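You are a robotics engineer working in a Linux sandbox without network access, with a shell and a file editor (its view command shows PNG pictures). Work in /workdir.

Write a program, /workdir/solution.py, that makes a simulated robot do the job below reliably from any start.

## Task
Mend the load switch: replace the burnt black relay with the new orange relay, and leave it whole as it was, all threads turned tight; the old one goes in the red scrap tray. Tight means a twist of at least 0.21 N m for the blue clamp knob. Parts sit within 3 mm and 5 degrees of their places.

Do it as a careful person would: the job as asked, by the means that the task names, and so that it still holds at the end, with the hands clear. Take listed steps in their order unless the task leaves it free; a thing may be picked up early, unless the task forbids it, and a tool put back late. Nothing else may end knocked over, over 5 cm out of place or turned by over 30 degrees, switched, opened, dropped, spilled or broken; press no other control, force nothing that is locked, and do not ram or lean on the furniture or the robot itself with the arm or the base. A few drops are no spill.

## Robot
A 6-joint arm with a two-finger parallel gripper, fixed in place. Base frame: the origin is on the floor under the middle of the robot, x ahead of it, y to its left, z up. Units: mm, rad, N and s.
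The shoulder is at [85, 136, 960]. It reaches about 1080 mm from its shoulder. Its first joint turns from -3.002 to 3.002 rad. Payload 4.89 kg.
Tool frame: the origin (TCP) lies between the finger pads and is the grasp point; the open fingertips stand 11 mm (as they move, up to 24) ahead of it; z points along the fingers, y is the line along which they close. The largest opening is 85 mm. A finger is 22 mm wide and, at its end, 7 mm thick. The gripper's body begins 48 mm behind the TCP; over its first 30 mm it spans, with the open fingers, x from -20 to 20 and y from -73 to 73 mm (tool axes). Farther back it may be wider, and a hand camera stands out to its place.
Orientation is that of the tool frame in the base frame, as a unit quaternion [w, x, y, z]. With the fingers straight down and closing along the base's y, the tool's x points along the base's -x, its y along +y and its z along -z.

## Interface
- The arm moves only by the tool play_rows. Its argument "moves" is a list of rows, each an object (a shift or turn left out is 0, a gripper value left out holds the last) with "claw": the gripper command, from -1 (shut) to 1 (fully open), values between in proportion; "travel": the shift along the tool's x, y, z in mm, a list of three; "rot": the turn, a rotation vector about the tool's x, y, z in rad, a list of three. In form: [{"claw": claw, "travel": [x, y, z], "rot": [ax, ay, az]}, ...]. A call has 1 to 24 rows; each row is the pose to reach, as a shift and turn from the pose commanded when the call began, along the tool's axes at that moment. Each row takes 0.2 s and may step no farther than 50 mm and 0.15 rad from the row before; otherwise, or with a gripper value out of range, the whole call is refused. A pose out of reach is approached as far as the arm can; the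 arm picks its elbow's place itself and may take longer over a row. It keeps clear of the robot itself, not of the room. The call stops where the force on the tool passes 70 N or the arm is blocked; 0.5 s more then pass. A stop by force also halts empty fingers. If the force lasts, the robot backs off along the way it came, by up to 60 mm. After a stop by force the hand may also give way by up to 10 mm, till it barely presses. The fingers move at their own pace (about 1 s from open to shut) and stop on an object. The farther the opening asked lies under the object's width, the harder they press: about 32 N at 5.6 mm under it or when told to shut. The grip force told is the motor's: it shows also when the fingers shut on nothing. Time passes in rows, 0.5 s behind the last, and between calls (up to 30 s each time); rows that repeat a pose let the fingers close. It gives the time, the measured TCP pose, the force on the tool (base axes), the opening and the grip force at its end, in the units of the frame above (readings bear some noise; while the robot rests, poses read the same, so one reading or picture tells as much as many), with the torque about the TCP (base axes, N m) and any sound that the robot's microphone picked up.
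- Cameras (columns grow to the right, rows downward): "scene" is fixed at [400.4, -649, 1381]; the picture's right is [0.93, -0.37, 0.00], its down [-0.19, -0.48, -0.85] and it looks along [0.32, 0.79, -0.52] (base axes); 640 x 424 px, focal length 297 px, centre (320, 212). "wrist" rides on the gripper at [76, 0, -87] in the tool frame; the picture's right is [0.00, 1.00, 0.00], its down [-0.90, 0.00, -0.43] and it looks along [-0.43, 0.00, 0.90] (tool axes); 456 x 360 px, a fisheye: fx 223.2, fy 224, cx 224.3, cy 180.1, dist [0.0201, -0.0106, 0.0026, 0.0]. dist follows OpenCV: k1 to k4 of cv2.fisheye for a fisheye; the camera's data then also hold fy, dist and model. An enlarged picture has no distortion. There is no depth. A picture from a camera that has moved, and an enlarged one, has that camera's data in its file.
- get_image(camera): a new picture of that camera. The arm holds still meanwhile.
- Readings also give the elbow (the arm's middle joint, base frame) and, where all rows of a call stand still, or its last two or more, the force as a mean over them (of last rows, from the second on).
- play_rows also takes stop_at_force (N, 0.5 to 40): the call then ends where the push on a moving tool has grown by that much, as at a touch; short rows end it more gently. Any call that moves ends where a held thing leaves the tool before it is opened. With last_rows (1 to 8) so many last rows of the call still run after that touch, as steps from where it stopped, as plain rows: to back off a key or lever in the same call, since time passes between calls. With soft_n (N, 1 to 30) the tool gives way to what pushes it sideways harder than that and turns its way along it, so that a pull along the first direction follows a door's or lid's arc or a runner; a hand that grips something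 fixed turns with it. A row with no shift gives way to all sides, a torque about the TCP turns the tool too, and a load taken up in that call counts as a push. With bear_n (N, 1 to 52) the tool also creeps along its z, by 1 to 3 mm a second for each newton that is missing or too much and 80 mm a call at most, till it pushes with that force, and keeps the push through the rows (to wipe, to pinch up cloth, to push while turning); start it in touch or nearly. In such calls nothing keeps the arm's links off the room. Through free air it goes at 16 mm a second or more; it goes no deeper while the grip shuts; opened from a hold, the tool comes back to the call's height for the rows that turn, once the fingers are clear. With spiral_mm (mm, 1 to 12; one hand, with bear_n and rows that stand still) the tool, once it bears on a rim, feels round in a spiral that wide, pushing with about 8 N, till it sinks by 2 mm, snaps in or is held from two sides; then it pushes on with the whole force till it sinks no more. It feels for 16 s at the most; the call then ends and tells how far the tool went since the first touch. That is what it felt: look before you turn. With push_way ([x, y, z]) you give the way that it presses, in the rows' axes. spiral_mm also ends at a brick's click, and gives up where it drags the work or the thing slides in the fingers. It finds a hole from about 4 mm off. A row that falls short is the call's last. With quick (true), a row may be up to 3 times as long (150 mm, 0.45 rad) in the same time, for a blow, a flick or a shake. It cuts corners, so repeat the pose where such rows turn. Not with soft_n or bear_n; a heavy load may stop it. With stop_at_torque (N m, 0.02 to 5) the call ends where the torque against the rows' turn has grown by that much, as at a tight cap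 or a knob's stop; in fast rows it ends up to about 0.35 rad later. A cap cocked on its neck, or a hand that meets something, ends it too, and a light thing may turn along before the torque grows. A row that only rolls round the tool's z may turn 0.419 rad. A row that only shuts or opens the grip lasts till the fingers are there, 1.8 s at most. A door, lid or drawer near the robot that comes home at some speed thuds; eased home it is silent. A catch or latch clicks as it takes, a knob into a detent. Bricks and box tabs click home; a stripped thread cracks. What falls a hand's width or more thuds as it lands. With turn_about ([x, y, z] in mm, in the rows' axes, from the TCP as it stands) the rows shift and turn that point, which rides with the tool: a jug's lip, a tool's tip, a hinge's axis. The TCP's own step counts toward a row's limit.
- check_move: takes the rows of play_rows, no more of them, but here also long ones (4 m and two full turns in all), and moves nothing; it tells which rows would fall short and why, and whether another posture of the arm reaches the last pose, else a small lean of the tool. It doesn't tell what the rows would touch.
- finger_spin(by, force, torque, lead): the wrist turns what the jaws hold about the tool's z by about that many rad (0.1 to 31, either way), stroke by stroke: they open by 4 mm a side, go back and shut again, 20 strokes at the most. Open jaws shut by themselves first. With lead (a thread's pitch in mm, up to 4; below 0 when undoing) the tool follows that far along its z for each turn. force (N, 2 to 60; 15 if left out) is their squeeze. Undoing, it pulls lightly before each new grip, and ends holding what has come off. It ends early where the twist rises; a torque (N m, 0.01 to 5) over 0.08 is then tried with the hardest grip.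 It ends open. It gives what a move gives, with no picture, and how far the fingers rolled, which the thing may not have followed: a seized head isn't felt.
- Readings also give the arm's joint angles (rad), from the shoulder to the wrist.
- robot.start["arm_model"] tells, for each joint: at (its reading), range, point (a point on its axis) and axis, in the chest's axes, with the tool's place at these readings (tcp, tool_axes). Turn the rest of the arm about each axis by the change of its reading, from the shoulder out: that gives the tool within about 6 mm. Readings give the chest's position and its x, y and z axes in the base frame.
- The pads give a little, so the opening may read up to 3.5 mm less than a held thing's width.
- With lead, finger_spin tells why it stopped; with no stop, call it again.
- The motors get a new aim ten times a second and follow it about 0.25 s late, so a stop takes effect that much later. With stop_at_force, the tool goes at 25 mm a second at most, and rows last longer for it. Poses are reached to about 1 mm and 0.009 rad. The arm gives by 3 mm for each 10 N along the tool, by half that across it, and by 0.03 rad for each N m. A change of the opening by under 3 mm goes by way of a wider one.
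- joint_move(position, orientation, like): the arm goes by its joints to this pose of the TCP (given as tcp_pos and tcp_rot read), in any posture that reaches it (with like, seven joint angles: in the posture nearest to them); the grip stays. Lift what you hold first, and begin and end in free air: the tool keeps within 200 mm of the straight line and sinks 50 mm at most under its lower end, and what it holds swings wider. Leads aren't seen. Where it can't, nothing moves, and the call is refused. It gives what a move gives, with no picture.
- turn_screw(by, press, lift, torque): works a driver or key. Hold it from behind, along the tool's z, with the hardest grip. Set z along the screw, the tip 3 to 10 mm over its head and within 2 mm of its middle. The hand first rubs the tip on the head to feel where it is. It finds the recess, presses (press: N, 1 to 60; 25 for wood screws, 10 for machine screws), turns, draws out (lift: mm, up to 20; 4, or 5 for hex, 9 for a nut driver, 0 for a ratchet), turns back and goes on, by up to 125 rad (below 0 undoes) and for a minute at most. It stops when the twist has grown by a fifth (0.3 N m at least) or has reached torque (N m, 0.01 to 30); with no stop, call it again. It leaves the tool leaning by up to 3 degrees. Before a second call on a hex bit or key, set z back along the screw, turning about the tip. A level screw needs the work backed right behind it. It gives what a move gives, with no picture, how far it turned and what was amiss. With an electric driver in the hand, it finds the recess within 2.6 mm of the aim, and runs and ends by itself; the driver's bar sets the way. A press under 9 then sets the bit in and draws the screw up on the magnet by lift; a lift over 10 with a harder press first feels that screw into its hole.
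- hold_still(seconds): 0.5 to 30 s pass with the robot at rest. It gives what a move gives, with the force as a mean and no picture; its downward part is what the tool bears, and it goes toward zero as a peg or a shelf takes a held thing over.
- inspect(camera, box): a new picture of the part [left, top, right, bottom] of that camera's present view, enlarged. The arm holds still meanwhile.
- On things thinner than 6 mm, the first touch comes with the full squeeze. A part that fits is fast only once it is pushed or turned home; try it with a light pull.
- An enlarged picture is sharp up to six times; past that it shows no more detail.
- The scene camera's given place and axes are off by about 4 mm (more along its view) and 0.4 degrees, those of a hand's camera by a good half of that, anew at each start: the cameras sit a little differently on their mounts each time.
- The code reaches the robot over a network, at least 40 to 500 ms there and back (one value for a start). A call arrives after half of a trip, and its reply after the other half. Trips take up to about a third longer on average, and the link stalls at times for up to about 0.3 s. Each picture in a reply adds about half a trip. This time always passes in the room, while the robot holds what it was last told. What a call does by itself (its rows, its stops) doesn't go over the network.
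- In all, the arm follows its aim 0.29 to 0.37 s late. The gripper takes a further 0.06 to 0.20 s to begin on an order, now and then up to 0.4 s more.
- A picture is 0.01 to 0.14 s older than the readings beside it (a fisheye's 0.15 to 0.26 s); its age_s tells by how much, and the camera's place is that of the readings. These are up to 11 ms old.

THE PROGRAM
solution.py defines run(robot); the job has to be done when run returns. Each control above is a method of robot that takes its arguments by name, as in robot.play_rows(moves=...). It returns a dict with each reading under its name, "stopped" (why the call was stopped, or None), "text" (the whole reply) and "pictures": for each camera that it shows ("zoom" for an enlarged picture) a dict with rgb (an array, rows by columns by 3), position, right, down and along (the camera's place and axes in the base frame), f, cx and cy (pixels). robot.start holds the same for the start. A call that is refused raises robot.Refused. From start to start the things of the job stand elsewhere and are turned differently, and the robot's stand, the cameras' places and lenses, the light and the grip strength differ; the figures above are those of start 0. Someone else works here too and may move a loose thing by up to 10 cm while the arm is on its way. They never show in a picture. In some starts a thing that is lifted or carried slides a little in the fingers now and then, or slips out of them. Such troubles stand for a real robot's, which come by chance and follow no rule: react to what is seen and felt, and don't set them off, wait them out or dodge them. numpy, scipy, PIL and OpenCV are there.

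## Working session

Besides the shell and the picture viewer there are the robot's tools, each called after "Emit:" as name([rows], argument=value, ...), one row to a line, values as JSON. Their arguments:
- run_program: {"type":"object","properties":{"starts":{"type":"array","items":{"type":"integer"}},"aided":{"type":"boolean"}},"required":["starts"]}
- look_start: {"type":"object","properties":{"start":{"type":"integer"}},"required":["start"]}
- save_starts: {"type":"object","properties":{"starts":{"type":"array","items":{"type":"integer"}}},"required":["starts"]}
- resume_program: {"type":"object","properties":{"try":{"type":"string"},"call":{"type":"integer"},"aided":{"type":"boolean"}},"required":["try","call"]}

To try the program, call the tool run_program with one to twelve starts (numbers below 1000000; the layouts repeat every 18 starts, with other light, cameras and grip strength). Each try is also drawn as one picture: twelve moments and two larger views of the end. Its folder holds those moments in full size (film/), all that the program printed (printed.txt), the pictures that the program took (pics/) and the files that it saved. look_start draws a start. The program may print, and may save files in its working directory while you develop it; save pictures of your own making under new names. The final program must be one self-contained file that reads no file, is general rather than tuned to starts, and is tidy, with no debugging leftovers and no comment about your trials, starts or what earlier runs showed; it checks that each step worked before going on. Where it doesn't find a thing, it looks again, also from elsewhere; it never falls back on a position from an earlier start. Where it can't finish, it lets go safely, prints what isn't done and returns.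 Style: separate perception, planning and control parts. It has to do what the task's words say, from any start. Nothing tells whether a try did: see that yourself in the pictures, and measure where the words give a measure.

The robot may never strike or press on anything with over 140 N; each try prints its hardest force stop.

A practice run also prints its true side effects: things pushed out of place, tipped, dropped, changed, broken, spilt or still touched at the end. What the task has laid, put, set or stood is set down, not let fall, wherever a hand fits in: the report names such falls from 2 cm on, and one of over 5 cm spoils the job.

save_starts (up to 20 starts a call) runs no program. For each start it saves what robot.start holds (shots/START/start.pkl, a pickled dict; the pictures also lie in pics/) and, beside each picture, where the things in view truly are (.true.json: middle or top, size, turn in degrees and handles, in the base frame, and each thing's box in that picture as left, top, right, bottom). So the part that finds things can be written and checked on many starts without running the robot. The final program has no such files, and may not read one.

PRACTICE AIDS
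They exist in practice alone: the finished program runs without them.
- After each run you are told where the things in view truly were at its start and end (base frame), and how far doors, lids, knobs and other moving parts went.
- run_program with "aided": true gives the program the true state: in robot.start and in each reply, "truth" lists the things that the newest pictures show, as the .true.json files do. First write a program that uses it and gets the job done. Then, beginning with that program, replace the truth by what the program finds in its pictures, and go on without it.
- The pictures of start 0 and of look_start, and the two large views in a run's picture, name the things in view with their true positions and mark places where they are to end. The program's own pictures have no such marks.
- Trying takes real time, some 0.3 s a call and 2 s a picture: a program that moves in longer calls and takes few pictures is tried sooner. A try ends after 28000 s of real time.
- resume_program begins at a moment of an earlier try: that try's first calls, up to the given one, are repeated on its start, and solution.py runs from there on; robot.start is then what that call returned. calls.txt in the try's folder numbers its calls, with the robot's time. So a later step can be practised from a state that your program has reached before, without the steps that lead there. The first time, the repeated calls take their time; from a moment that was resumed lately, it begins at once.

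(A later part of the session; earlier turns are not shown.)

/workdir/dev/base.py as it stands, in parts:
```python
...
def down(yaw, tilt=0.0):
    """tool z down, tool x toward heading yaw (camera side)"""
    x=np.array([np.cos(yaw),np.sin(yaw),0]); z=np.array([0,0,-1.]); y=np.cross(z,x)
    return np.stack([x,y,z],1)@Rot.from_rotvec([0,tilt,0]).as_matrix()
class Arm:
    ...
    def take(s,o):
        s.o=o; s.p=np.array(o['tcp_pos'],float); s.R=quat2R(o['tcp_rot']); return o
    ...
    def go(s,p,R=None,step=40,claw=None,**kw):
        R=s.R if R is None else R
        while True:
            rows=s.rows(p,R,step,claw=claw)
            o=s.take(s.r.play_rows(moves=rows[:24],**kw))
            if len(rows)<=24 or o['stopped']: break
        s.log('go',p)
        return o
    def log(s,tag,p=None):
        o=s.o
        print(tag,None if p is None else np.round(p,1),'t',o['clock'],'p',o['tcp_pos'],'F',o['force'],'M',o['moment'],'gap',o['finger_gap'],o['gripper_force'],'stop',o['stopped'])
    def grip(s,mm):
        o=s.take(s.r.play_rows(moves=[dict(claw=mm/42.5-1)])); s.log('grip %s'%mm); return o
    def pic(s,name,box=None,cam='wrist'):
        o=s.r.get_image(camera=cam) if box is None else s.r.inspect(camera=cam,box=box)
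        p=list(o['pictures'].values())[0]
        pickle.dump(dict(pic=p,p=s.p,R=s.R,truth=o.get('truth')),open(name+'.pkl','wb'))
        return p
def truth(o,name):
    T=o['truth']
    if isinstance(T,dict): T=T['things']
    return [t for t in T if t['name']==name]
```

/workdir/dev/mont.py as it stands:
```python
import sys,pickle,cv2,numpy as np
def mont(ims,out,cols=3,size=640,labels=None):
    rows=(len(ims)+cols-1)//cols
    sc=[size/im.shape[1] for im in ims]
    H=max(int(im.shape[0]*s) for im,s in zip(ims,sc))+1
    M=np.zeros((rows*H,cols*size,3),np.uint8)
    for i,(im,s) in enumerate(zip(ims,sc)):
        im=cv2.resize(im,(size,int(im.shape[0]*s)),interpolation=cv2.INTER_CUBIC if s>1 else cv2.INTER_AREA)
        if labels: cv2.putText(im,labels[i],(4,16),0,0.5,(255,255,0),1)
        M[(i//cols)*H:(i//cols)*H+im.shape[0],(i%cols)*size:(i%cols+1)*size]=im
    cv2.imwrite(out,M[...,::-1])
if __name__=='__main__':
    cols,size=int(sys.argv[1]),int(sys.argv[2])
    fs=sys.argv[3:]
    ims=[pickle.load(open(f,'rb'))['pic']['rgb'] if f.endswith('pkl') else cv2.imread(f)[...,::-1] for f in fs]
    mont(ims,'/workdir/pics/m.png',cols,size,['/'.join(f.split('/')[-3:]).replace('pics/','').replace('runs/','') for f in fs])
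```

View /workdir/pics/m.png

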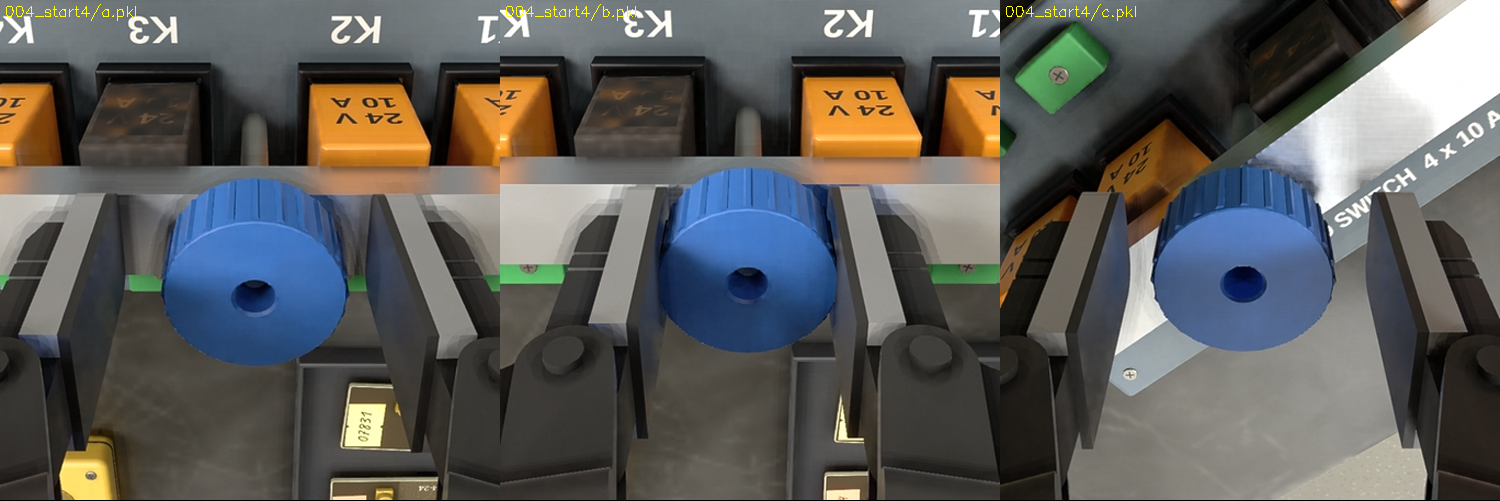

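```bash
cd /workdir; cat > dev/e3.py <<'EOF'
def run(robot):
    a=Arm(robot)
    k=np.array([597.7,484.3,887.])
    u=np.array([1,-1,0])/2**.5; v=np.array([1,1,0])/2**.5
    R=down(np.radians(-135))
    def brief(o): print([l for l in o['text'].split('\n') if not l.startswith(('chest','elbow','joint'))])
    a.go([k[0],k[1],907],R)
    for i in range(7):
        o=a.take(robot.finger_spin(by=-31,lead=-1.0,torque=0.6)); brief(o)
        o2=robot.get_image(camera='wrist'); print(truth(o2,'blue clamp knob'))
        if o['finger_gap']<33: break
    a.pic('a',[154,150,294,290])
    a.go(a.p+[0,0,30]); a.go(a.p,R)
    a.pic('b',[114,90,342,290])
EOF
cat dev/base.py dev/e3.py > solution.py
```

```text
(no output)
```

Emit:
resume_program(try="004_start4", call=38, aided=true)

```text
start 4: the program ran to its end; ended at 247 s after 9 calls; force stops 0; side effects: ls knob is still touched; picture: runs/005_start4/film.png
truly, at the start (base frame, mm): clamp bar middle [598.0, 484.0, 874.0], turned -45.0 degrees; orange relay middle [558.0, 524.0, 852.0], turned -45.0 degrees; orange relay middle [581.0, 501.0, 852.0], turned -45.0 degrees; orange relay middle [434.0, 701.0, 817.0], turned -174.0 degrees; orange relay middle [637.0, 445.0, 852.0], turned -45.0 degrees; blue clamp knob middle [598.0, 484.0, 887.0], turned -45.0 degrees; burnt black relay middle [614.0, 468.0, 852.0], turned -45.0 degrees; red scrap tray top [760.0, 322.0, 804.0], turned -45.0 degrees; load switch middle [598.0, 484.0, 845.0], turned -45.0 degrees; blue spares tray middle [404.0, 624.0, 805.0], turned -79.0 degrees; spare radio module with the yellow sticker middle [646.0, 624.0, 807.0], turned -48.0 degrees
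truly, at the end (base frame, mm): clamp bar middle [598.0, 484.0, 874.0], turned -45.0 degrees; orange relay middle [558.0, 524.0, 852.0], turned -45.0 degrees; orange relay middle [581.0, 501.0, 852.0], turned -45.0 degrees; orange relay middle [434.0, 701.0, 817.0], turned -174.0 degrees; orange relay middle [637.0, 445.0, 852.0], turned -45.0 degrees; blue clamp knob middle [596.0, 484.0, 929.0], turned -85.0 degrees; burnt black relay middle [614.0, 468.0, 852.0], turned -45.0 degrees; red scrap tray top [760.0, 322.0, 804.0], turned -45.0 degrees; load switch middle [598.0, 484.0, 845.0], turned -45.0 degrees; spare radio module with the yellow sticker middle [646.0, 624.0, 807.0], turned -48.0 degrees; spare radio module with the orange sticker middle [681.0, 655.0, 807.0], turned -44.0 degrees; black module tray middle [679.0, 658.0, 804.0], turned -45.0 degrees; coin cell tester middle [792.0, 537.0, 811.0], turned -45.0 degrees; red scrap tray middle [760.0, 322.0, 805.0], turned -45.0 degrees; spare radio module with the blue sticker middle [716.0, 687.0, 807.0], turned -40.0 degrees; blue spares tray middle [404.0, 624.0, 805.0], turned -79.0 degrees
truly, parts that move: START key slides from 0 (shut) to 2 (open) mm: -0 at the start, -0 to -0 on the way, -0 at the end; tester contact arm turns from -40 (shut) to 0 (open) degrees: -40 at the start, -40 to -40 on the way, -40 at the end
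go [597.7 484.3 907. ] t 121.8 p [597.8, 484.3, 907.0] F [0.1, -0.2, 0.3] M [-0.01, -0.04, 0.0] gap 44.2 0.0 stop None
['clock: 191.7', 'tcp_pos: [598.6, 484.6, 909.9]', 'tcp_rot: [-0.003, 0.999, 0.044, -0.001]', 'force: [-0.9, 0.0, 0.3]', 'mean force: [0.0, 0.11, -0.13]', 'moment: [-0.01, 0.01, 0.02]', 'finger_gap: 44.8', 'gripper_force: 0.1', 'fingers rolled: -15.01', 'strokes: 6']
[{'name': 'blue clamp knob', 'centre': [598.0, 484.0, 892.0], 'size': [30.0, 30.0, 17.0], 'yaw': -126.0, 'tilt': 0, 'foot_top_z': [884.0, 901.0]}]
['clock: 240.1', 'tcp_pos: [597.6, 484.6, 916.0]', 'tcp_rot: [0.005, 0.999, 0.04, 0.0]', 'force: [-0.6, 0.1, 0.4]', 'moment: [-0.01, -0.01, 0.0]', 'finger_gap: 29.9', 'gripper_force: 32.9', 'fingers rolled: -9.425', 'strokes: 4', 'stopped: it has come off its thread and is still held']
[{'name': 'blue clamp knob', 'centre': [598.0, 484.0, 898.0], 'size': [30.0, 30.0, 17.0], 'yaw': 54.0, 'tilt': 1, 'foot_top_z': [889.0, 907.0]}]
go [597.6 484.6 946. ] t 242.1 p [598.1, 484.9, 945.2] F [0.0, -0.5, -0.4] M [-0.01, -0.01, 0.0] gap 29.9 33.1 stop None
go [598.1 484.9 945.2] t 246.8 p [596.3, 484.6, 947.0] F [0.1, 0.7, -0.4] M [0.01, 0.0, 0.01] gap 29.9 33.1 stop None
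```

```bash
cd /workdir; d=$(ls -d runs/* | tail -1); cat $d/printed.txt; python3 dev/mont.py 2 600 $d/[ab].pkl
```

```text
go [597.7 484.3 907. ] t 121.8 p [597.8, 484.3, 907.0] F [0.1, -0.2, 0.3] M [-0.01, -0.04, 0.0] gap 44.2 0.0 stop None
['clock: 191.7', 'tcp_pos: [598.6, 484.6, 909.9]', 'tcp_rot: [-0.003, 0.999, 0.044, -0.001]', 'force: [-0.9, 0.0, 0.3]', 'mean force: [0.0, 0.11, -0.13]', 'moment: [-0.01, 0.01, 0.02]', 'finger_gap: 44.8', 'gripper_force: 0.1', 'fingers rolled: -15.01', 'strokes: 6']
[{'name': 'blue clamp knob', 'centre': [598.0, 484.0, 892.0], 'size': [30.0, 30.0, 17.0], 'yaw': -126.0, 'tilt': 0, 'foot_top_z': [884.0, 901.0]}]
['clock: 240.1', 'tcp_pos: [597.6, 484.6, 916.0]', 'tcp_rot: [0.005, 0.999, 0.04, 0.0]', 'force: [-0.6, 0.1, 0.4]', 'moment: [-0.01, -0.01, 0.0]', 'finger_gap: 29.9', 'gripper_force: 32.9', 'fingers rolled: -9.425', 'strokes: 4', 'stopped: it has come off its thread and is still held']
[{'name': 'blue clamp knob', 'centre': [598.0, 484.0, 898.0], 'size': [30.0, 30.0, 17.0], 'yaw': 54.0, 'tilt': 1, 'foot_top_z': [889.0, 907.0]}]
go [597.6 484.6 946. ] t 242.1 p [598.1, 484.9, 945.2] F [0.0, -0.5, -0.4] M [-0.01, -0.01, 0.0] gap 29.9 33.1 stop None
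go [598.1 484.9 945.2] t 246.8 p [596.3, 484.6, 947.0] F [0.1, 0.7, -0.4] M [0.01, 0.0, 0.01] gap 29.9 33.1 stop None
```

View /workdir/pics/m.png

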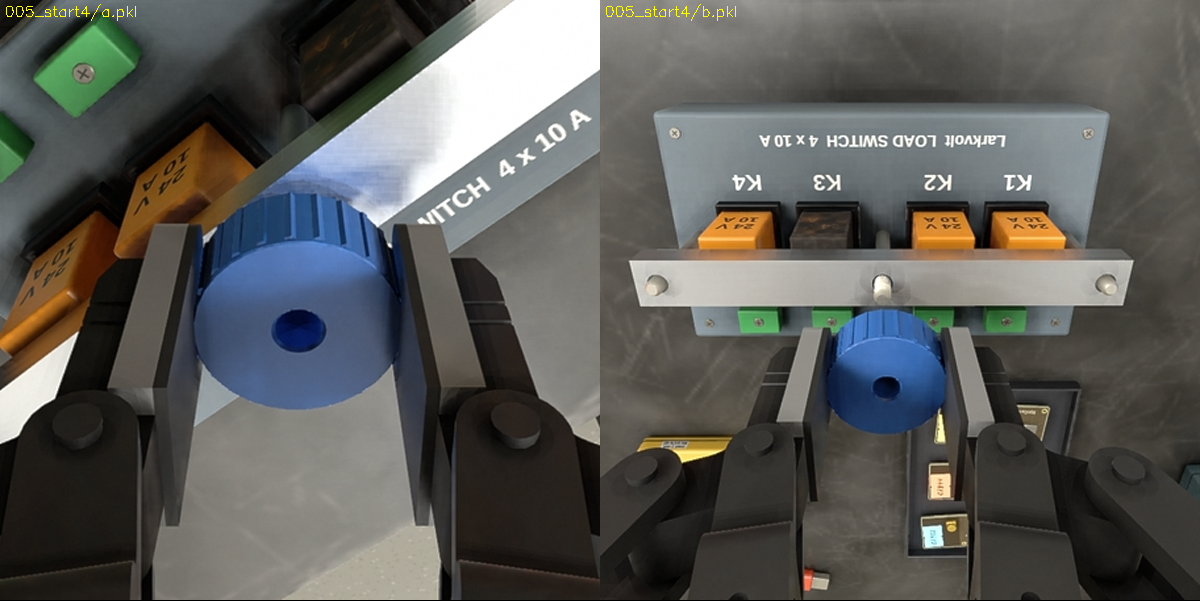

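```bash
cd /workdir; cat >> dev/base.py <<'EOF'
def brief(o): print([l for l in o['text'].split('\n') if not l.startswith(('chest','elbow','joint'))])
def lower(a,dist,step=1.0,f=3):
    n=int(np.ceil(dist/step)); d=a.R.T@np.array([0,0,-1.])
    while n>0:
        m=min(n,24); n-=m
        o=a.take(a.r.play_rows(moves=[dict(travel=(d*step*(i+1)).tolist()) for i in range(m)],stop_at_force=f)); a.log('lower')
        if o['stopped']: break
    return o
EOF
cat > dev/e4.py <<'EOF'
def run(robot):
    a=Arm(robot)
    k=np.array([597.7,484.3,0.])
    u=np.array([1,-1,0])/2**.5; v=np.array([1,1,0])/2**.5; z=np.array([0,0,1.])
    P=lambda a,b,c:k+a*u+b*v+c*z
    R=down(np.radians(-45))
    a.go(P(-125,0,940),R); a.go(P(-125,0,835),R); lower(a,15); a.grip(45)
    a.go(P(-125,0,870),R); a.pic('a',[154,130,294,270])
    a.go(P(-125,0,935),R);a.go(P(0,0,935),R,claw=-0.1); a.pic('b',[114,60,342,320])
    a.go(P(0,0,895),R,step=10);a.go(P(0,0,895),R); a.grip(0); a.pic('c',[94,50,362,330])
    for h in (5,10,15,30): a.go(P(0,0,895+h),R,step=2.5)
    a.pic('d',[94,50,362,330])
    a.go(P(0,-95,925),R); a.go(P(0,-95,835),R); lower(a,15); a.grip(40)
    a.go(P(0,-95,920),R); a.pic('e',[94,50,362,330])
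    a.go(P(23,0,920),R,claw=0); a.pic('f',[154,130,294,270])
    a.go(P(23,0,872),R,step=10); a.go(P(23,0,872),R); a.grip(0); a.pic('g',[154,130,294,270])
    for h in (2,4,6,8,10,13,16,20): a.go(P(23,0,872+h),R,step=1)
    a.go(P(23,0,930),R); a.pic('h',[154,130,294,270])
    a.go(P(-53,0,930),R); a.pic('i',[194,50,254,110])
    print(robot.get_image(camera='wrist')['truth'])
EOF
cat dev/base.py dev/e4.py > solution.py
```

```text
(no output)
```

Emit:
resume_program(try="005_start4", call=47, aided=true)

```text
start 4: the program ran to its end; ended at 311 s after 43 calls; force stops 0; side effects: ls burnt is still touched; picture: runs/006_start4/film.png
truly, at the start (base frame, mm): clamp bar middle [598.0, 484.0, 874.0], turned -45.0 degrees; orange relay middle [558.0, 524.0, 852.0], turned -45.0 degrees; orange relay middle [581.0, 501.0, 852.0], turned -45.0 degrees; orange relay middle [434.0, 701.0, 817.0], turned -174.0 degrees; orange relay middle [637.0, 445.0, 852.0], turned -45.0 degrees; blue clamp knob middle [598.0, 484.0, 887.0], turned -45.0 degrees; burnt black relay middle [614.0, 468.0, 852.0], turned -45.0 degrees; red scrap tray top [760.0, 322.0, 804.0], turned -45.0 degrees; load switch middle [598.0, 484.0, 845.0], turned -45.0 degrees; blue spares tray middle [404.0, 624.0, 805.0], turned -79.0 degrees; spare radio module with the yellow sticker middle [646.0, 624.0, 807.0], turned -48.0 degrees
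truly, at the end (base frame, mm): clamp bar middle [530.0, 417.0, 805.0], turned -45.0 degrees; orange relay middle [558.0, 524.0, 852.0], turned -45.0 degrees; orange relay middle [581.0, 501.0, 852.0], turned -45.0 degrees; orange relay middle [434.0, 701.0, 817.0], turned -174.0 degrees; orange relay middle [637.0, 445.0, 852.0], turned -45.0 degrees; blue clamp knob middle [508.0, 573.0, 808.0], turned 17.0 degrees; burnt black relay middle [562.0, 522.0, 909.0], turned -45.0 degrees; red scrap tray top [760.0, 322.0, 804.0], turned -45.0 degrees; load switch middle [598.0, 484.0, 845.0], turned -45.0 degrees; spare radio module with the yellow sticker middle [646.0, 624.0, 807.0], turned -48.0 degrees; spare radio module with the orange sticker middle [681.0, 655.0, 807.0], turned -44.0 degrees; black module tray middle [679.0, 658.0, 804.0], turned -45.0 degrees; blue spares tray middle [404.0, 624.0, 805.0], turned -79.0 degrees; tester contact arm middle [782.0, 561.0, 834.0], turned to -40.0 degrees (shut -40.0, open 0.0); spare radio module with the blue sticker middle [716.0, 687.0, 807.0], turned -40.0 degrees; coin cell tester middle [792.0, 537.0, 811.0], turned -45.0 degrees
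truly, parts that move: tester contact arm turns from -40 (shut) to 0 (open) degrees: -40 at the start, -40 to -40 on the way, -40 at the end; START key slides from 0 (shut) to 2 (open) mm: -0 at the start, -0 to -0 on the way, -0 at the end
.9, -0.7] M [-0.02, -0.02, 0.0] gap 26.8 33.1 stop None
[{'name': 'clamp bar', 'centre': [530.0, 417.0, 805.0], 'size': [174.0, 18.0, 10.0], 'yaw': -45.0, 'tilt': 0, 'foot_top_z': [800.0, 810.0]}, {'name': 'orange relay', 'centre': [558.0, 524.0, 852.0], 'size': [21.0, 27.0, 35.0], 'yaw': -45.0, 'tilt': 0, 'foot_top_z': [834.0, 869.0]}, {'name': 'orange relay', 'centre': [581.0, 501.0, 852.0], 'size': [21.0, 27.0, 35.0], 'yaw': -45.0, 'tilt': 0, 'foot_top_z': [834.0, 869.0]}, {'name': 'orange relay', 'centre': [434.0, 701.0, 817.0], 'size': [21.0, 27.0, 35.0], 'yaw': -174.0, 'tilt': 0, 'foot_top_z': [800.0, 835.0]}, {'name': 'orange relay', 'centre': [637.0, 445.0, 852.0], 'size': [21.0, 27.0, 35.0], 'yaw': -45.0, 'tilt': 0, 'foot_top_z': [834.0, 869.0]}, {'name': 'burnt black relay', 'centre': [562.0, 522.0, 909.0], 'size': [21.0, 27.0, 35.0], 'yaw': -45.0, 'tilt': 0, 'foot_top_z': [892.0, 927.0]}, {'name': 'red scrap tray', 'top': [760.0, 322.0, 804.0], 'size': [120.0, 110.0], 'yaw': -45.0}, {'name': 'load switch', 'centre': [598.0, 484.0, 845.0], 'size': [180.0, 104.0, 91.0], 'yaw': -45.0, 'tilt': 0, 'foot_top_z': [800.0, 891.0]}, {'name': 'spare radio module with the yellow sticker', 'centre': [646.0, 624.0, 807.0], 'size': [66.0, 31.0, 9.0], 'yaw': -48.0, 'tilt': 0, 'foot_top_z': [802.0, 811.0]}, {'name': 'spare radio module with the orange sticker', 'centre': [681.0, 655.0, 807.0], 'size': [66.0, 31.0, 9.0], 'yaw': -44.0, 'tilt': 0, 'foot_top_z': [802.0, 811.0]}, {'name': 'black module tray', 'centre': [679.0, 658.0, 804.0], 'size':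 [100.0, 150.0, 8.0], 'yaw': -45.0, 'tilt': 0, 'foot_top_z': [800.0, 808.0]}, {'name': 'blue spares tray', 'centre': [404.0, 624.0, 805.0], 'size': [110.0, 110.0, 11.0], 'yaw': -79.0, 'tilt': 0, 'foot_top_z': [800.0, 811.0]}, {'name': 'tester contact arm', 'centre': [782.0, 561.0, 834.0], 'handles': [[779.0, 559.0, 840.0]], 'moves': 'turns', 'axis': [0.71, -0.71, 0.0], 'pivot': [791.0, 570.0, 822.0], 'now': -40.0, 'shut_open': [-40.0, 0.0]}, {'name': 'spare radio module with the blue sticker', 'centre': [716.0, 687.0, 807.0], 'size': [66.0, 31.0, 9.0], 'yaw': -40.0, 'tilt': 0, 'foot_top_z': [802.0, 811.0]}, {'name': 'coin cell tester', 'centre': [792.0, 537.0, 811.0], 'size': [96.0, 62.0, 23.0], 'yaw': -45.0, 'tilt': 0, 'foot_top_z': [800.0, 823.0]}, {'name': 'START key', 'centre': [574.0, 775.0, 830.0], 'handles': [[574.0, 775.0, 832.0]], 'moves': 'slides', 'axis': [0.0, 0.0, -1.0], 'now': -0.0, 'shut_open': [0.0, 2.0]}]
```

```bash
cd /workdir; cat runs/005_start4/calls.txt | tail -3; d=$(ls -d runs/* | tail -1); cat $d/printed.txt | cut -c1-170; python3 dev/mont.py 3 520 $d/[a-i].pkl
```

```text
45 242.1 s play_rows
46 246.8 s play_rows
47 247.1 s inspect
go [509.3 572.7 940. ] t 250.8 p [511.5, 572.3, 938.8] F [0.1, -0.2, 0.2] M [-0.01, -0.04, 0.0] gap 28.6 32.9 stop None
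go [509.3 572.7 835. ] t 252.4 p [508.6, 571.4, 836.4] F [-0.9, 0.0, 0.1] M [0.0, 0.02, -0.02] gap 28.6 32.7 stop None
lower None t 255.7 p [508.1, 572.9, 826.6] F [0.9, 0.2, 1.0] M [-0.01, 0.01, 0.02] gap 28.6 32.7 stop stopped in row 12: the force on the tool changed by as much as was a
grip 45 None t 257.4 p [508.1, 572.9, 826.6] F [0.1, 0.0, -0.1] M [-0.01, -0.01, 0.0] gap 44.7 0.0 stop None
go [509.3 572.7 870. ] t 258.8 p [509.5, 572.0, 870.2] F [0.1, -0.3, -0.4] M [0.0, -0.02, 0.03] gap 44.7 0.0 stop None
go [509.3 572.7 935. ] t 260.5 p [509.6, 570.8, 933.6] F [0.0, 0.6, -0.1] M [0.02, -0.01, 0.01] gap 44.7 0.1 stop None
go [597.7 484.3 935. ] t 262.3 p [597.8, 484.9, 937.6] F [-0.3, 0.3, 0.2] M [0.02, -0.02, 0.0] gap 38.7 0.1 stop None
go [597.7 484.3 895. ] t 264.6 p [597.2, 486.1, 893.6] F [0.2, -0.6, -0.2] M [-0.02, -0.01, 0.02] gap 38.7 0.1 stop None
go [597.7 484.3 895. ] t 265.8 p [597.3, 484.6, 894.2] F [-0.7, 0.2, -0.2] M [0.03, -0.03, -0.01] gap 38.7 0.1 stop None
grip 0 None t 267.6 p [597.3, 484.6, 894.2] F [0.4, -0.2, 0.2] M [0.0, 0.0, 0.01] gap 18.2 32.7 stop None
go [597.7 484.3 900. ] t 269.5 p [597.9, 484.2, 899.5] F [0.7, -0.4, -0.6] M [-0.03, 0.0, -0.02] gap 18.2 32.8 stop None
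go [597.7 484.3 905. ] t 271.1 p [597.9, 484.2, 905.6] F [0.0, 0.0, -0.9] M [0.0, -0.02, -0.04] gap 18.2 32.4 stop None
go [597.7 484.3 910. ] t 272.4 p [597.8, 484.0, 909.7] F [1.3, 0.2, -1.3] M [-0.01, 0.01, 0.02] gap 18.2 32.4 stop None
go [597.7 484.3 925. ] t 274.8 p [598.2, 485.4, 925.2] F [0.2, 1.0, -0.8] M [-0.01, 0.01, -0.01] gap 18.2 33.3 stop None
go [530.5 417.1 925. ] t 276.9 p [530.2, 416.5, 923.9] F [0.1, 0.0, -0.8] M [0.01, 0.02, 0.0] gap 18.2 33.1 stop None
go [530.5 417.1 835. ] t 278.4 p [531.1, 415.4, 837.1] F [0.2, -1.0, -0.8] M [0.0, -0.02, 0.01] gap 18.2 33.0 stop None
lower None t 281.6 p [529.9, 417.1, 827.8] F [0.2, -0.2, 1.4] M [0.06, 0.06, 0.01] gap 18.2 32.6 stop stopped in row 12: the force on the tool changed by as much as was a
grip 40 None t 283.1 p [529.8, 417.1, 827.8] F [0.3, -0.4, 0.0] M [-0.02, -0.01, 0.03] gap 40.5 0.0 stop None
go [530.5 417.1 920. ] t 284.7 p [530.9, 415.1, 918.3] F [-0.9, 0.3, 0.1] M [0.04, -0.03, 0.01] gap 40.5 0.1 stop None
go [614. 468. 920.] t 287.4 p [612.7, 469.4, 922.0] F [0.1, 0.0, -0.6] M [0.0, 0.0, 0.04] gap 42.7 0.0 stop None
go [614. 468. 872.] t 290.0 p [615.7, 469.4, 872.9] F [0.1, 0.0, -0.2] M [0.0, 0.03, 0.0] gap 42.7 0.0 stop None
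go [614. 468. 872.] t 291.2 p [614.6, 468.3, 871.6] F [-0.4, 0.4, -0.1] M [0.01, -0.01, -0.03] gap 42.7 0.1 stop None
grip 0 None t 293.6 p [614.3, 467.8, 871.8] F [-2.7, -1.5, 0.9] M [-0.05, 0.04, 0.01] gap 26.8 33.3 stop None
go [614. 468. 874.] t 295.5 p [614.0, 467.9, 873.4] F [1.8, -0.5, -1.9] M [-0.05, -0.08, 0.0] gap 26.8 33.3 stop None
go [614. 468. 876.] t 297.1 p [613.6, 467.4, 874.8] F [2.7, -1.8, -2.6] M [-0.1, -0.12, -0.01] gap 26.8 32.8 stop None
go [614. 468. 878.] t 298.9 p [612.5, 468.4, 879.0] F [0.7, -0.3, 0.0] M [0.04, -0.01, 0.01] gap 26.8 32.9 stop None
go [614. 468. 880.] t 300.2 p [614.9, 468.0, 880.0] F [-0.4, -0.5, -0.2] M [0.0, -0.01, 0.0] gap 26.8 32.7 stop None
go [614. 468. 882.] t 301.8 p [613.6, 468.0, 882.0] F [-0.8, 0.0, -0.4] M [-0.01, 0.01, 0.01] gap 26.8 33.0 stop None
go [614. 468. 885.] t 303.5 p [614.4, 467.5, 884.8] F [-1.1, -0.4, -0.7] M [0.0, -0.04, 0.01] gap 26.8 32.7 stop None
go [614. 468. 888.] t 305.3 p [614.2, 468.9, 888.1] F [-0.5, 0.5, -0.5] M [0.01, 0.0, 0.03] gap 26.8 32.7 stop None
go [614. 468. 892.] t 307.2 p [613.5, 468.0, 891.6] F [-0.5, 1.4, -0.2] M [0.0, -0.02, -0.02] gap 26.8 32.9 stop None
go [614. 468. 930.] t 308.4 p [612.8, 468.5, 931.1] F [0.2, -0.6, -0.5] M [-0.04, -0.01, 0.0] gap 26.8 32.9 stop None
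go [560.2 521.8 930. ] t 310.2 p [562.1, 521.2, 929.6] F [0.1, 0.9, -0.7] M [-0.02, -0.02, 0.0] gap 26.8 33.1 stop None
[{'name': 'clamp bar', 'centre': [530.0, 417.0, 805.0], 'size': [174.0, 18.0, 10.0], 'yaw': -45.0, 'tilt': 0, 'foot_top_z': [800.0, 810.0]}, {'name': 'orange relay', 'cen
```

View /workdir/pics/m.png

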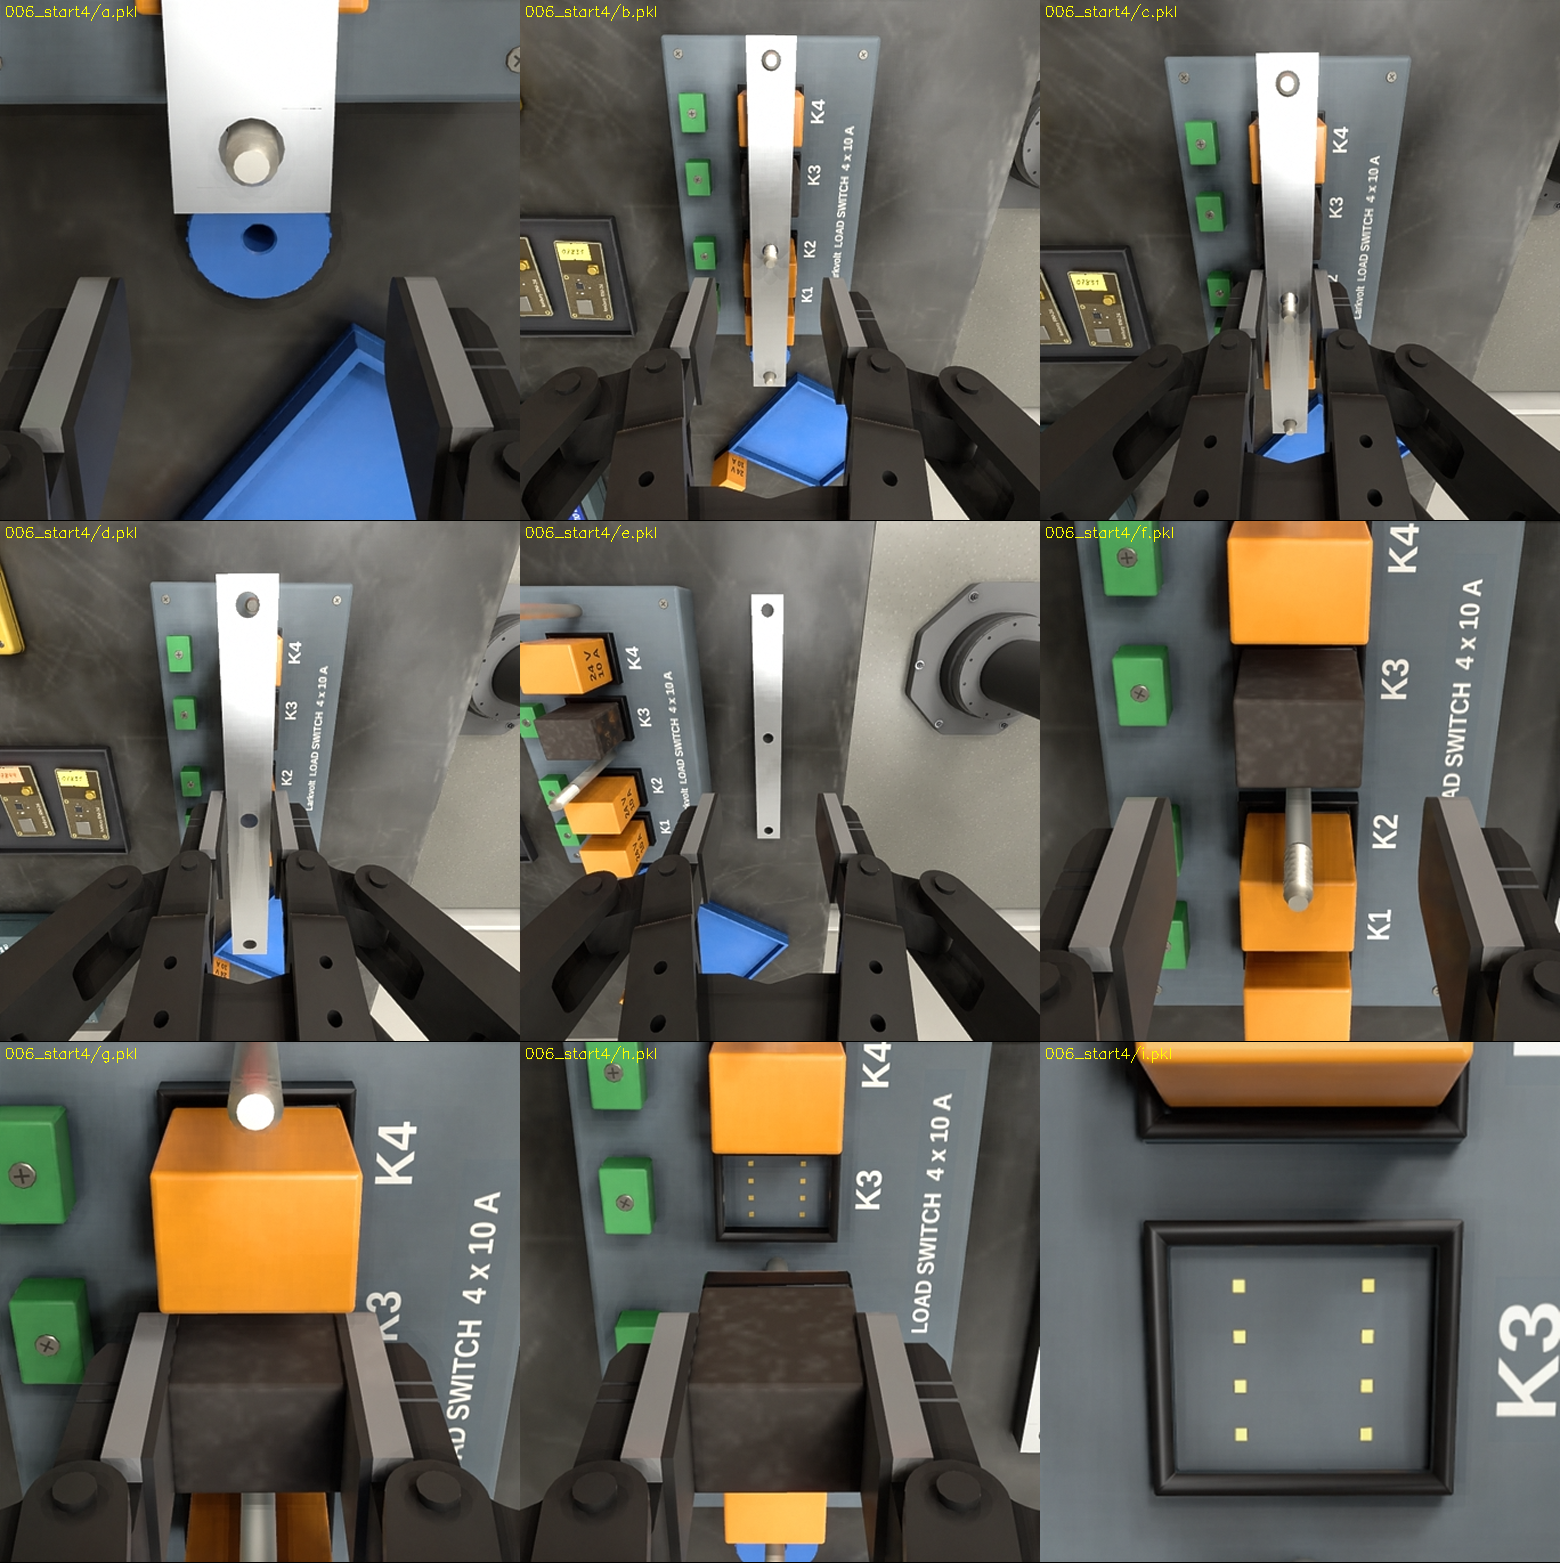

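```bash
cd /workdir; tail -1 runs/006_start4/calls.txt; cat > dev/e5.py <<'EOF'
def run(robot):
    a=Arm(robot)
    k=np.array([597.7,484.3,0.])
    u=np.array([1,-1,0])/2**.5; v=np.array([1,1,0])/2**.5; z=np.array([0,0,1.])
    P=lambda a,b,c:k+a*u+b*v+c*z
    R=down(np.radians(-45))
    a.go(P(-53,0,945),R); a.go(P(230,0,945),R); a.go(P(230,0,850),R); lower(a,15); a.grip(45)
    a.go(P(230,0,945),R); a.pic('a',[114,60,342,290])
    R2=down(np.radians(6))
    a.go([434,701,945],R2); a.go([434,701,870],R2); a.pic('b',[154,130,294,270])
    a.go([434,701,838],R2,step=10); a.grip(0); a.go([434,701,945],R2)
    a.go(P(23,0,945),R); a.pic('c',[154,130,294,270]); a.go(P(23,0,890),R,step=10); a.go(P(23,0,890),R); a.pic('d',[154,130,294,270])
    o=lower(a,24,f=4); brief(o)
    o=a.take(robot.play_rows(moves=[{}]*8,bear_n=20)); brief(o)
    a.grip(40); a.go(P(23,0,930),R);a.pic('e',[154,130,294,270]); print(truth(robot.get_image(camera='wrist'),'orange relay'))
    a.go(P(0,-95,930),R); a.go(P(0,-95,840),R); a.go(P(0,-95,826),R,step=5); a.grip(0); a.go(P(0,-95,930),R); a.go(P(0,0,930),R); a.go(P(0,0,920),R); a.pic('f',[94,50,362,330])
    o=lower(a,30,f=4); brief(o)
    a.grip(38); a.go(P(0,0,940),R); a.pic('g',[94,50,362,330])
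    a.go([508.3,573,940],R,claw=0.1); a.go([508.3,573,840],R);a.go([508.3,573,828],R,step=5); a.grip(0); a.go([508.3,573,945],R); a.go(P(0,0,945),R); a.go(P(0,0,925),R);a.go(P(0,0,925),R); a.pic('h',[154,130,294,270])
    o=lower(a,20,f=3); brief(o)
    a.pic('i',[154,130,294,270]); print(truth(robot.get_image(camera='wrist'),'blue clamp knob'))
EOF
cat dev/base.py dev/e5.py > solution.py
```

```text
90 310.8 s get_image
```

Emit:
resume_program(try="006_start4", call=90, aided=true)

```text
start 4: the program ran to its end; ended at 387 s after 48 calls; force stops 0; side effects: ls knob is still touched; picture: runs/007_start4/film.png
truly, at the start (base frame, mm): clamp bar middle [598.0, 484.0, 874.0], turned -45.0 degrees; orange relay middle [558.0, 524.0, 852.0], turned -45.0 degrees; orange relay middle [581.0, 501.0, 852.0], turned -45.0 degrees; orange relay middle [434.0, 701.0, 817.0], turned -174.0 degrees; orange relay middle [637.0, 445.0, 852.0], turned -45.0 degrees; blue clamp knob middle [598.0, 484.0, 887.0], turned -45.0 degrees; burnt black relay middle [614.0, 468.0, 852.0], turned -45.0 degrees; red scrap tray top [760.0, 322.0, 804.0], turned -45.0 degrees; load switch middle [598.0, 484.0, 845.0], turned -45.0 degrees; blue spares tray middle [404.0, 624.0, 805.0], turned -79.0 degrees; spare radio module with the yellow sticker middle [646.0, 624.0, 807.0], turned -48.0 degrees
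truly, at the end (base frame, mm): clamp bar middle [598.0, 484.0, 874.0], turned -45.0 degrees; orange relay middle [558.0, 524.0, 852.0], turned -45.0 degrees; orange relay middle [581.0, 501.0, 852.0], turned -45.0 degrees; orange relay middle [614.0, 468.0, 852.0], turned 135.0 degrees; orange relay middle [637.0, 445.0, 852.0], turned -45.0 degrees; blue clamp knob middle [598.0, 484.0, 893.0], turned 19.0 degrees; burnt black relay middle [764.0, 322.0, 821.0], turned -45.0 degrees; red scrap tray top [760.0, 322.0, 804.0], turned -45.0 degrees; load switch middle [598.0, 484.0, 845.0], turned -45.0 degrees; spare radio module with the yellow sticker middle [646.0, 624.0, 807.0], turned -48.0 degrees; tester contact arm middle [782.0, 561.0, 834.0], turned to -40.0 degrees (shut -40.0, open 0.0); spare radio module with the orange sticker middle [681.0, 655.0, 807.0], turned -44.0 degrees; black module tray middle [679.0, 658.0, 804.0], turned -45.0 degrees; coin cell tester middle [792.0, 537.0, 811.0], turned -45.0 degrees; red scrap tray middle [760.0, 322.0, 805.0], turned -45.0 degrees; spare radio module with the blue sticker middle [716.0, 687.0, 807.0], turned -40.0 degrees
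truly, parts that move: START key slides from 0 (shut) to 2 (open) mm: -0 at the start, -0 to -0 on the way, -0 at the end; tester contact arm turns from -40 (shut) to 0 (open) degrees: -40 at the start, -40 to -40 on the way, -40 at the end; jig clamp turns from 0 (shut) to 105 (open) degrees: 105 at the start, 105 to 105 on the way, 105 at the end
 [596.9, 484.7, 917.6] F [-0.4, 0.0, -0.3] M [0.0, 0.0, 0.01] gap 17.9 33.2 stop stopped in row 7: the force on the tool changed by as much as was asked; the commanded pose now lies on the row's line, as far along as the tool got
['clock: 367.1', 'tcp_pos: [596.9, 484.7, 917.6]', 'tcp_rot: [0.0, 0.924, -0.383, 0.001]', 'force: [-0.4, 0.0, -0.3]', 'moment: [0.0, 0.0, 0.01]', 'finger_gap: 17.9', 'gripper_force: 33.2', "stopped in row 7: the force on the tool changed by as much as was asked; the commanded pose now lies on the row's line, as far along as the tool got"]
grip 38 None t 368.8 p [597.0, 484.7, 917.6] F [-0.2, 0.4, 0.1] M [-0.01, -0.03, 0.0] gap 38.4 0.1 stop None
go [597.7 484.3 940. ] t 370.0 p [596.2, 483.5, 939.6] F [-1.1, -0.4, -0.3] M [0.0, -0.04, 0.01] gap 38.4 0.0 stop None
go [508.3 573.  940. ] t 372.2 p [511.0, 573.0, 939.8] F [-1.1, -0.5, 1.3] M [0.01, -0.01, -0.02] gap 46.2 0.0 stop None
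go [508.3 573.  840. ] t 373.7 p [505.8, 574.7, 840.3] F [-0.4, -0.2, 1.2] M [0.01, -0.02, -0.01] gap 46.2 0.2 stop None
go [508.3 573.  828. ] t 375.3 p [509.2, 572.9, 828.2] F [0.5, 0.3, -0.4] M [0.03, -0.01, 0.02] gap 46.2 0.2 stop None
grip 0 None t 376.9 p [509.1, 573.0, 828.2] F [0.7, -0.4, 0.0] M [0.02, -0.03, 0.0] gap 28.6 33.1 stop None
go [508.3 573.  945. ] t 378.4 p [507.0, 573.6, 946.1] F [0.1, 0.3, 1.1] M [-0.01, 0.01, 0.0] gap 28.6 32.9 stop None
go [597.7 484.3 945. ] t 380.4 p [600.2, 483.8, 944.7] F [0.6, 0.6, -0.2] M [0.01, 0.04, -0.01] gap 28.6 32.8 stop None
go [597.7 484.3 925. ] t 381.5 p [596.5, 483.6, 925.3] F [-0.1, -0.6, -1.1] M [-0.03, -0.01, -0.02] gap 28.6 32.2 stop None
go [597.7 484.3 925. ] t 382.7 p [597.0, 484.2, 924.1] F [-1.0, -0.8, 0.5] M [-0.01, -0.02, -0.04] gap 28.6 33.2 stop None
lower None t 386.2 p [598.0, 484.2, 913.3] F [1.0, -0.2, 0.5] M [-0.11, 0.01, -0.01] gap 28.6 33.2 stop stopped in row 12: the force on the tool changed by as much as was asked; the commanded pose now lies on the row's line, as far along as the tool got
['clock: 386.2', 'tcp_pos: [598.0, 484.2, 913.3]', 'tcp_rot: [0.002, 0.924, -0.383, 0.0]', 'force: [1.0, -0.2, 0.5]', 'moment: [-0.11, 0.01, -0.01]', 'finger_gap: 28.6', 'gripper_force: 33.2', "stopped in row 12: the force on the tool changed by as much as was asked; the commanded pose now lies on the row's line, as far along as the tool got"]
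[{'name': 'blue clamp knob', 'centre': [597.0, 484.0, 893.0], 'size': [30.0, 30.0, 17.0], 'yaw': 19.0, 'tilt': 0, 'foot_top_z': [885.0, 902.0]}]
```

```bash
cd /workdir; d=$(ls -d runs/* | tail -1); tail -1 $d/calls.txt; grep -v '^go.*None$' $d/printed.txt | cut -c1-700 | head -20; python3 dev/mont.py 3 480 $d/[a-i].pkl
```

```text
138 386.9 s get_image
lower None t 320.3 p [763.5, 321.8, 839.5] F [-0.2, 0.0, 1.0] M [-0.02, -0.01, 0.0] gap 26.6 32.7 stop stopped in row 12: the force on the tool changed by as much as was asked; the commanded pose now lies on the row's line, as far along as the tool got
grip 45 None t 321.9 p [763.8, 320.9, 839.1] F [-0.2, 0.1, -0.3] M [0.03, 0.0, -0.02] gap 44.7 0.0 stop None
grip 0 None t 332.8 p [432.4, 702.2, 836.1] F [-0.1, -0.4, 0.1] M [-0.02, 0.01, 0.03] gap 26.6 32.8 stop None
lower None t 346.6 p [613.1, 468.8, 870.3] F [-4.0, -2.2, 0.7] M [0.04, -0.22, 0.02] gap 26.6 32.2 stop stopped in row 24: the force on the tool changed by as much as was asked; the commanded pose now lies on the row's line, as far along as the tool got
['clock: 346.6', 'tcp_pos: [613.1, 468.8, 870.3]', 'tcp_rot: [-0.001, 0.924, -0.383, 0.0]', 'force: [-4.0, -2.2, 0.7]', 'moment: [0.04, -0.22, 0.02]', 'finger_gap: 26.6', 'gripper_force: 32.2', 'heard: snap', "stopped in row 24: the force on the tool changed by as much as was asked; the commanded pose now lies on the row's line, as far along as the tool got"]
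['clock: 349.1', 'tcp_pos: [613.1, 468.8, 870.3]', 'tcp_rot: [-0.001, 0.924, -0.383, 0.0]', 'force: [-7.2, -1.2, 20.5]', 'mean force: [-7.36, -1.36, 17.05]', 'moment: [-0.09, 0.09, -0.01]', 'finger_gap: 26.6', 'gripper_force: 32.6']
grip 40 None t 351.6 p [613.1, 468.8, 870.3] F [-0.1, -0.3, 1.0] M [-0.02, 0.0, 0.01] gap 39.6 0.2 stop None
[{'name': 'orange relay', 'centre': [558.0, 524.0, 852.0], 'size': [21.0, 27.0, 35.0], 'yaw': -45.0, 'tilt': 0, 'foot_top_z': [834.0, 869.0]}, {'name': 'orange relay', 'centre': [581.0, 501.0, 852.0], 'size': [21.0, 27.0, 35.0], 'yaw': -45.0, 'tilt': 0, 'foot_top_z': [834.0, 869.0]}, {'name': 'orange relay', 'centre': [614.0, 468.0, 852.0], 'size': [21.0, 27.0, 35.0], 'yaw': 135.0, 'tilt': 0, 'foot_top_z': [834.0, 869.0]}, {'name': 'orange relay', 'centre': [637.0, 445.0, 852.0], 'size': [21.0, 27.0, 35.0], 'yaw': -45.0, 'tilt': 0, 'foot_top_z': [834.0, 869.0]}]
grip 0 None t 360.2 p [530.8, 416.5, 826.5] F [-1.2, -0.5, 1.1] M [-0.09, -0.08, -0.04] gap 17.9 32.8 stop None
lower None t 367.1 p [596.9, 484.7, 917.6] F [-0.4, 0.0, -0.3] M [0.0, 0.0, 0.01] gap 17.9 33.2 stop stopped in row 7: the force on the tool changed by as much as was asked; the commanded pose now lies on the row's line, as far along as the tool got
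['clock: 367.1', 'tcp_pos: [596.9, 484.7, 917.6]', 'tcp_rot: [0.0, 0.924, -0.383, 0.001]', 'force: [-0.4, 0.0, -0.3]', 'moment: [0.0, 0.0, 0.01]', 'finger_gap: 17.9', 'gripper_force: 33.2', "stopped in row 7: the force on the tool changed by as much as was asked; the commanded pose now lies on the row's line, as far along as the tool got"]
grip 38 None t 368.8 p [597.0, 484.7, 917.6] F [-0.2, 0.4, 0.1] M [-0.01, -0.03, 0.0] gap 38.4 0.1 stop None
grip 0 None t 376.9 p [509.1, 573.0, 828.2] F [0.7, -0.4, 0.0] M [0.02, -0.03, 0.0] gap 28.6 33.1 stop None
lower None t 386.2 p [598.0, 484.2, 913.3] F [1.0, -0.2, 0.5] M [-0.11, 0.01, -0.01] gap 28.6 33.2 stop stopped in row 12: the force on the tool changed by as much as was asked; the commanded pose now lies on the row's line, as far along as the tool got
['clock: 386.2', 'tcp_pos: [598.0, 484.2, 913.3]', 'tcp_rot: [0.002, 0.924, -0.383, 0.0]', 'force: [1.0, -0.2, 0.5]', 'moment: [-0.11, 0.01, -0.01]', 'finger_gap: 28.6', 'gripper_force: 33.2', "stopped in row 12: the force on the tool changed by as much as was asked; the commanded pose now lies on the row's line, as far along as the tool got"]
[{'name': 'blue clamp knob', 'centre': [597.0, 484.0, 893.0], 'size': [30.0, 30.0, 17.0], 'yaw': 19.0, 'tilt': 0, 'foot_top_z': [885.0, 902.0]}]
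```

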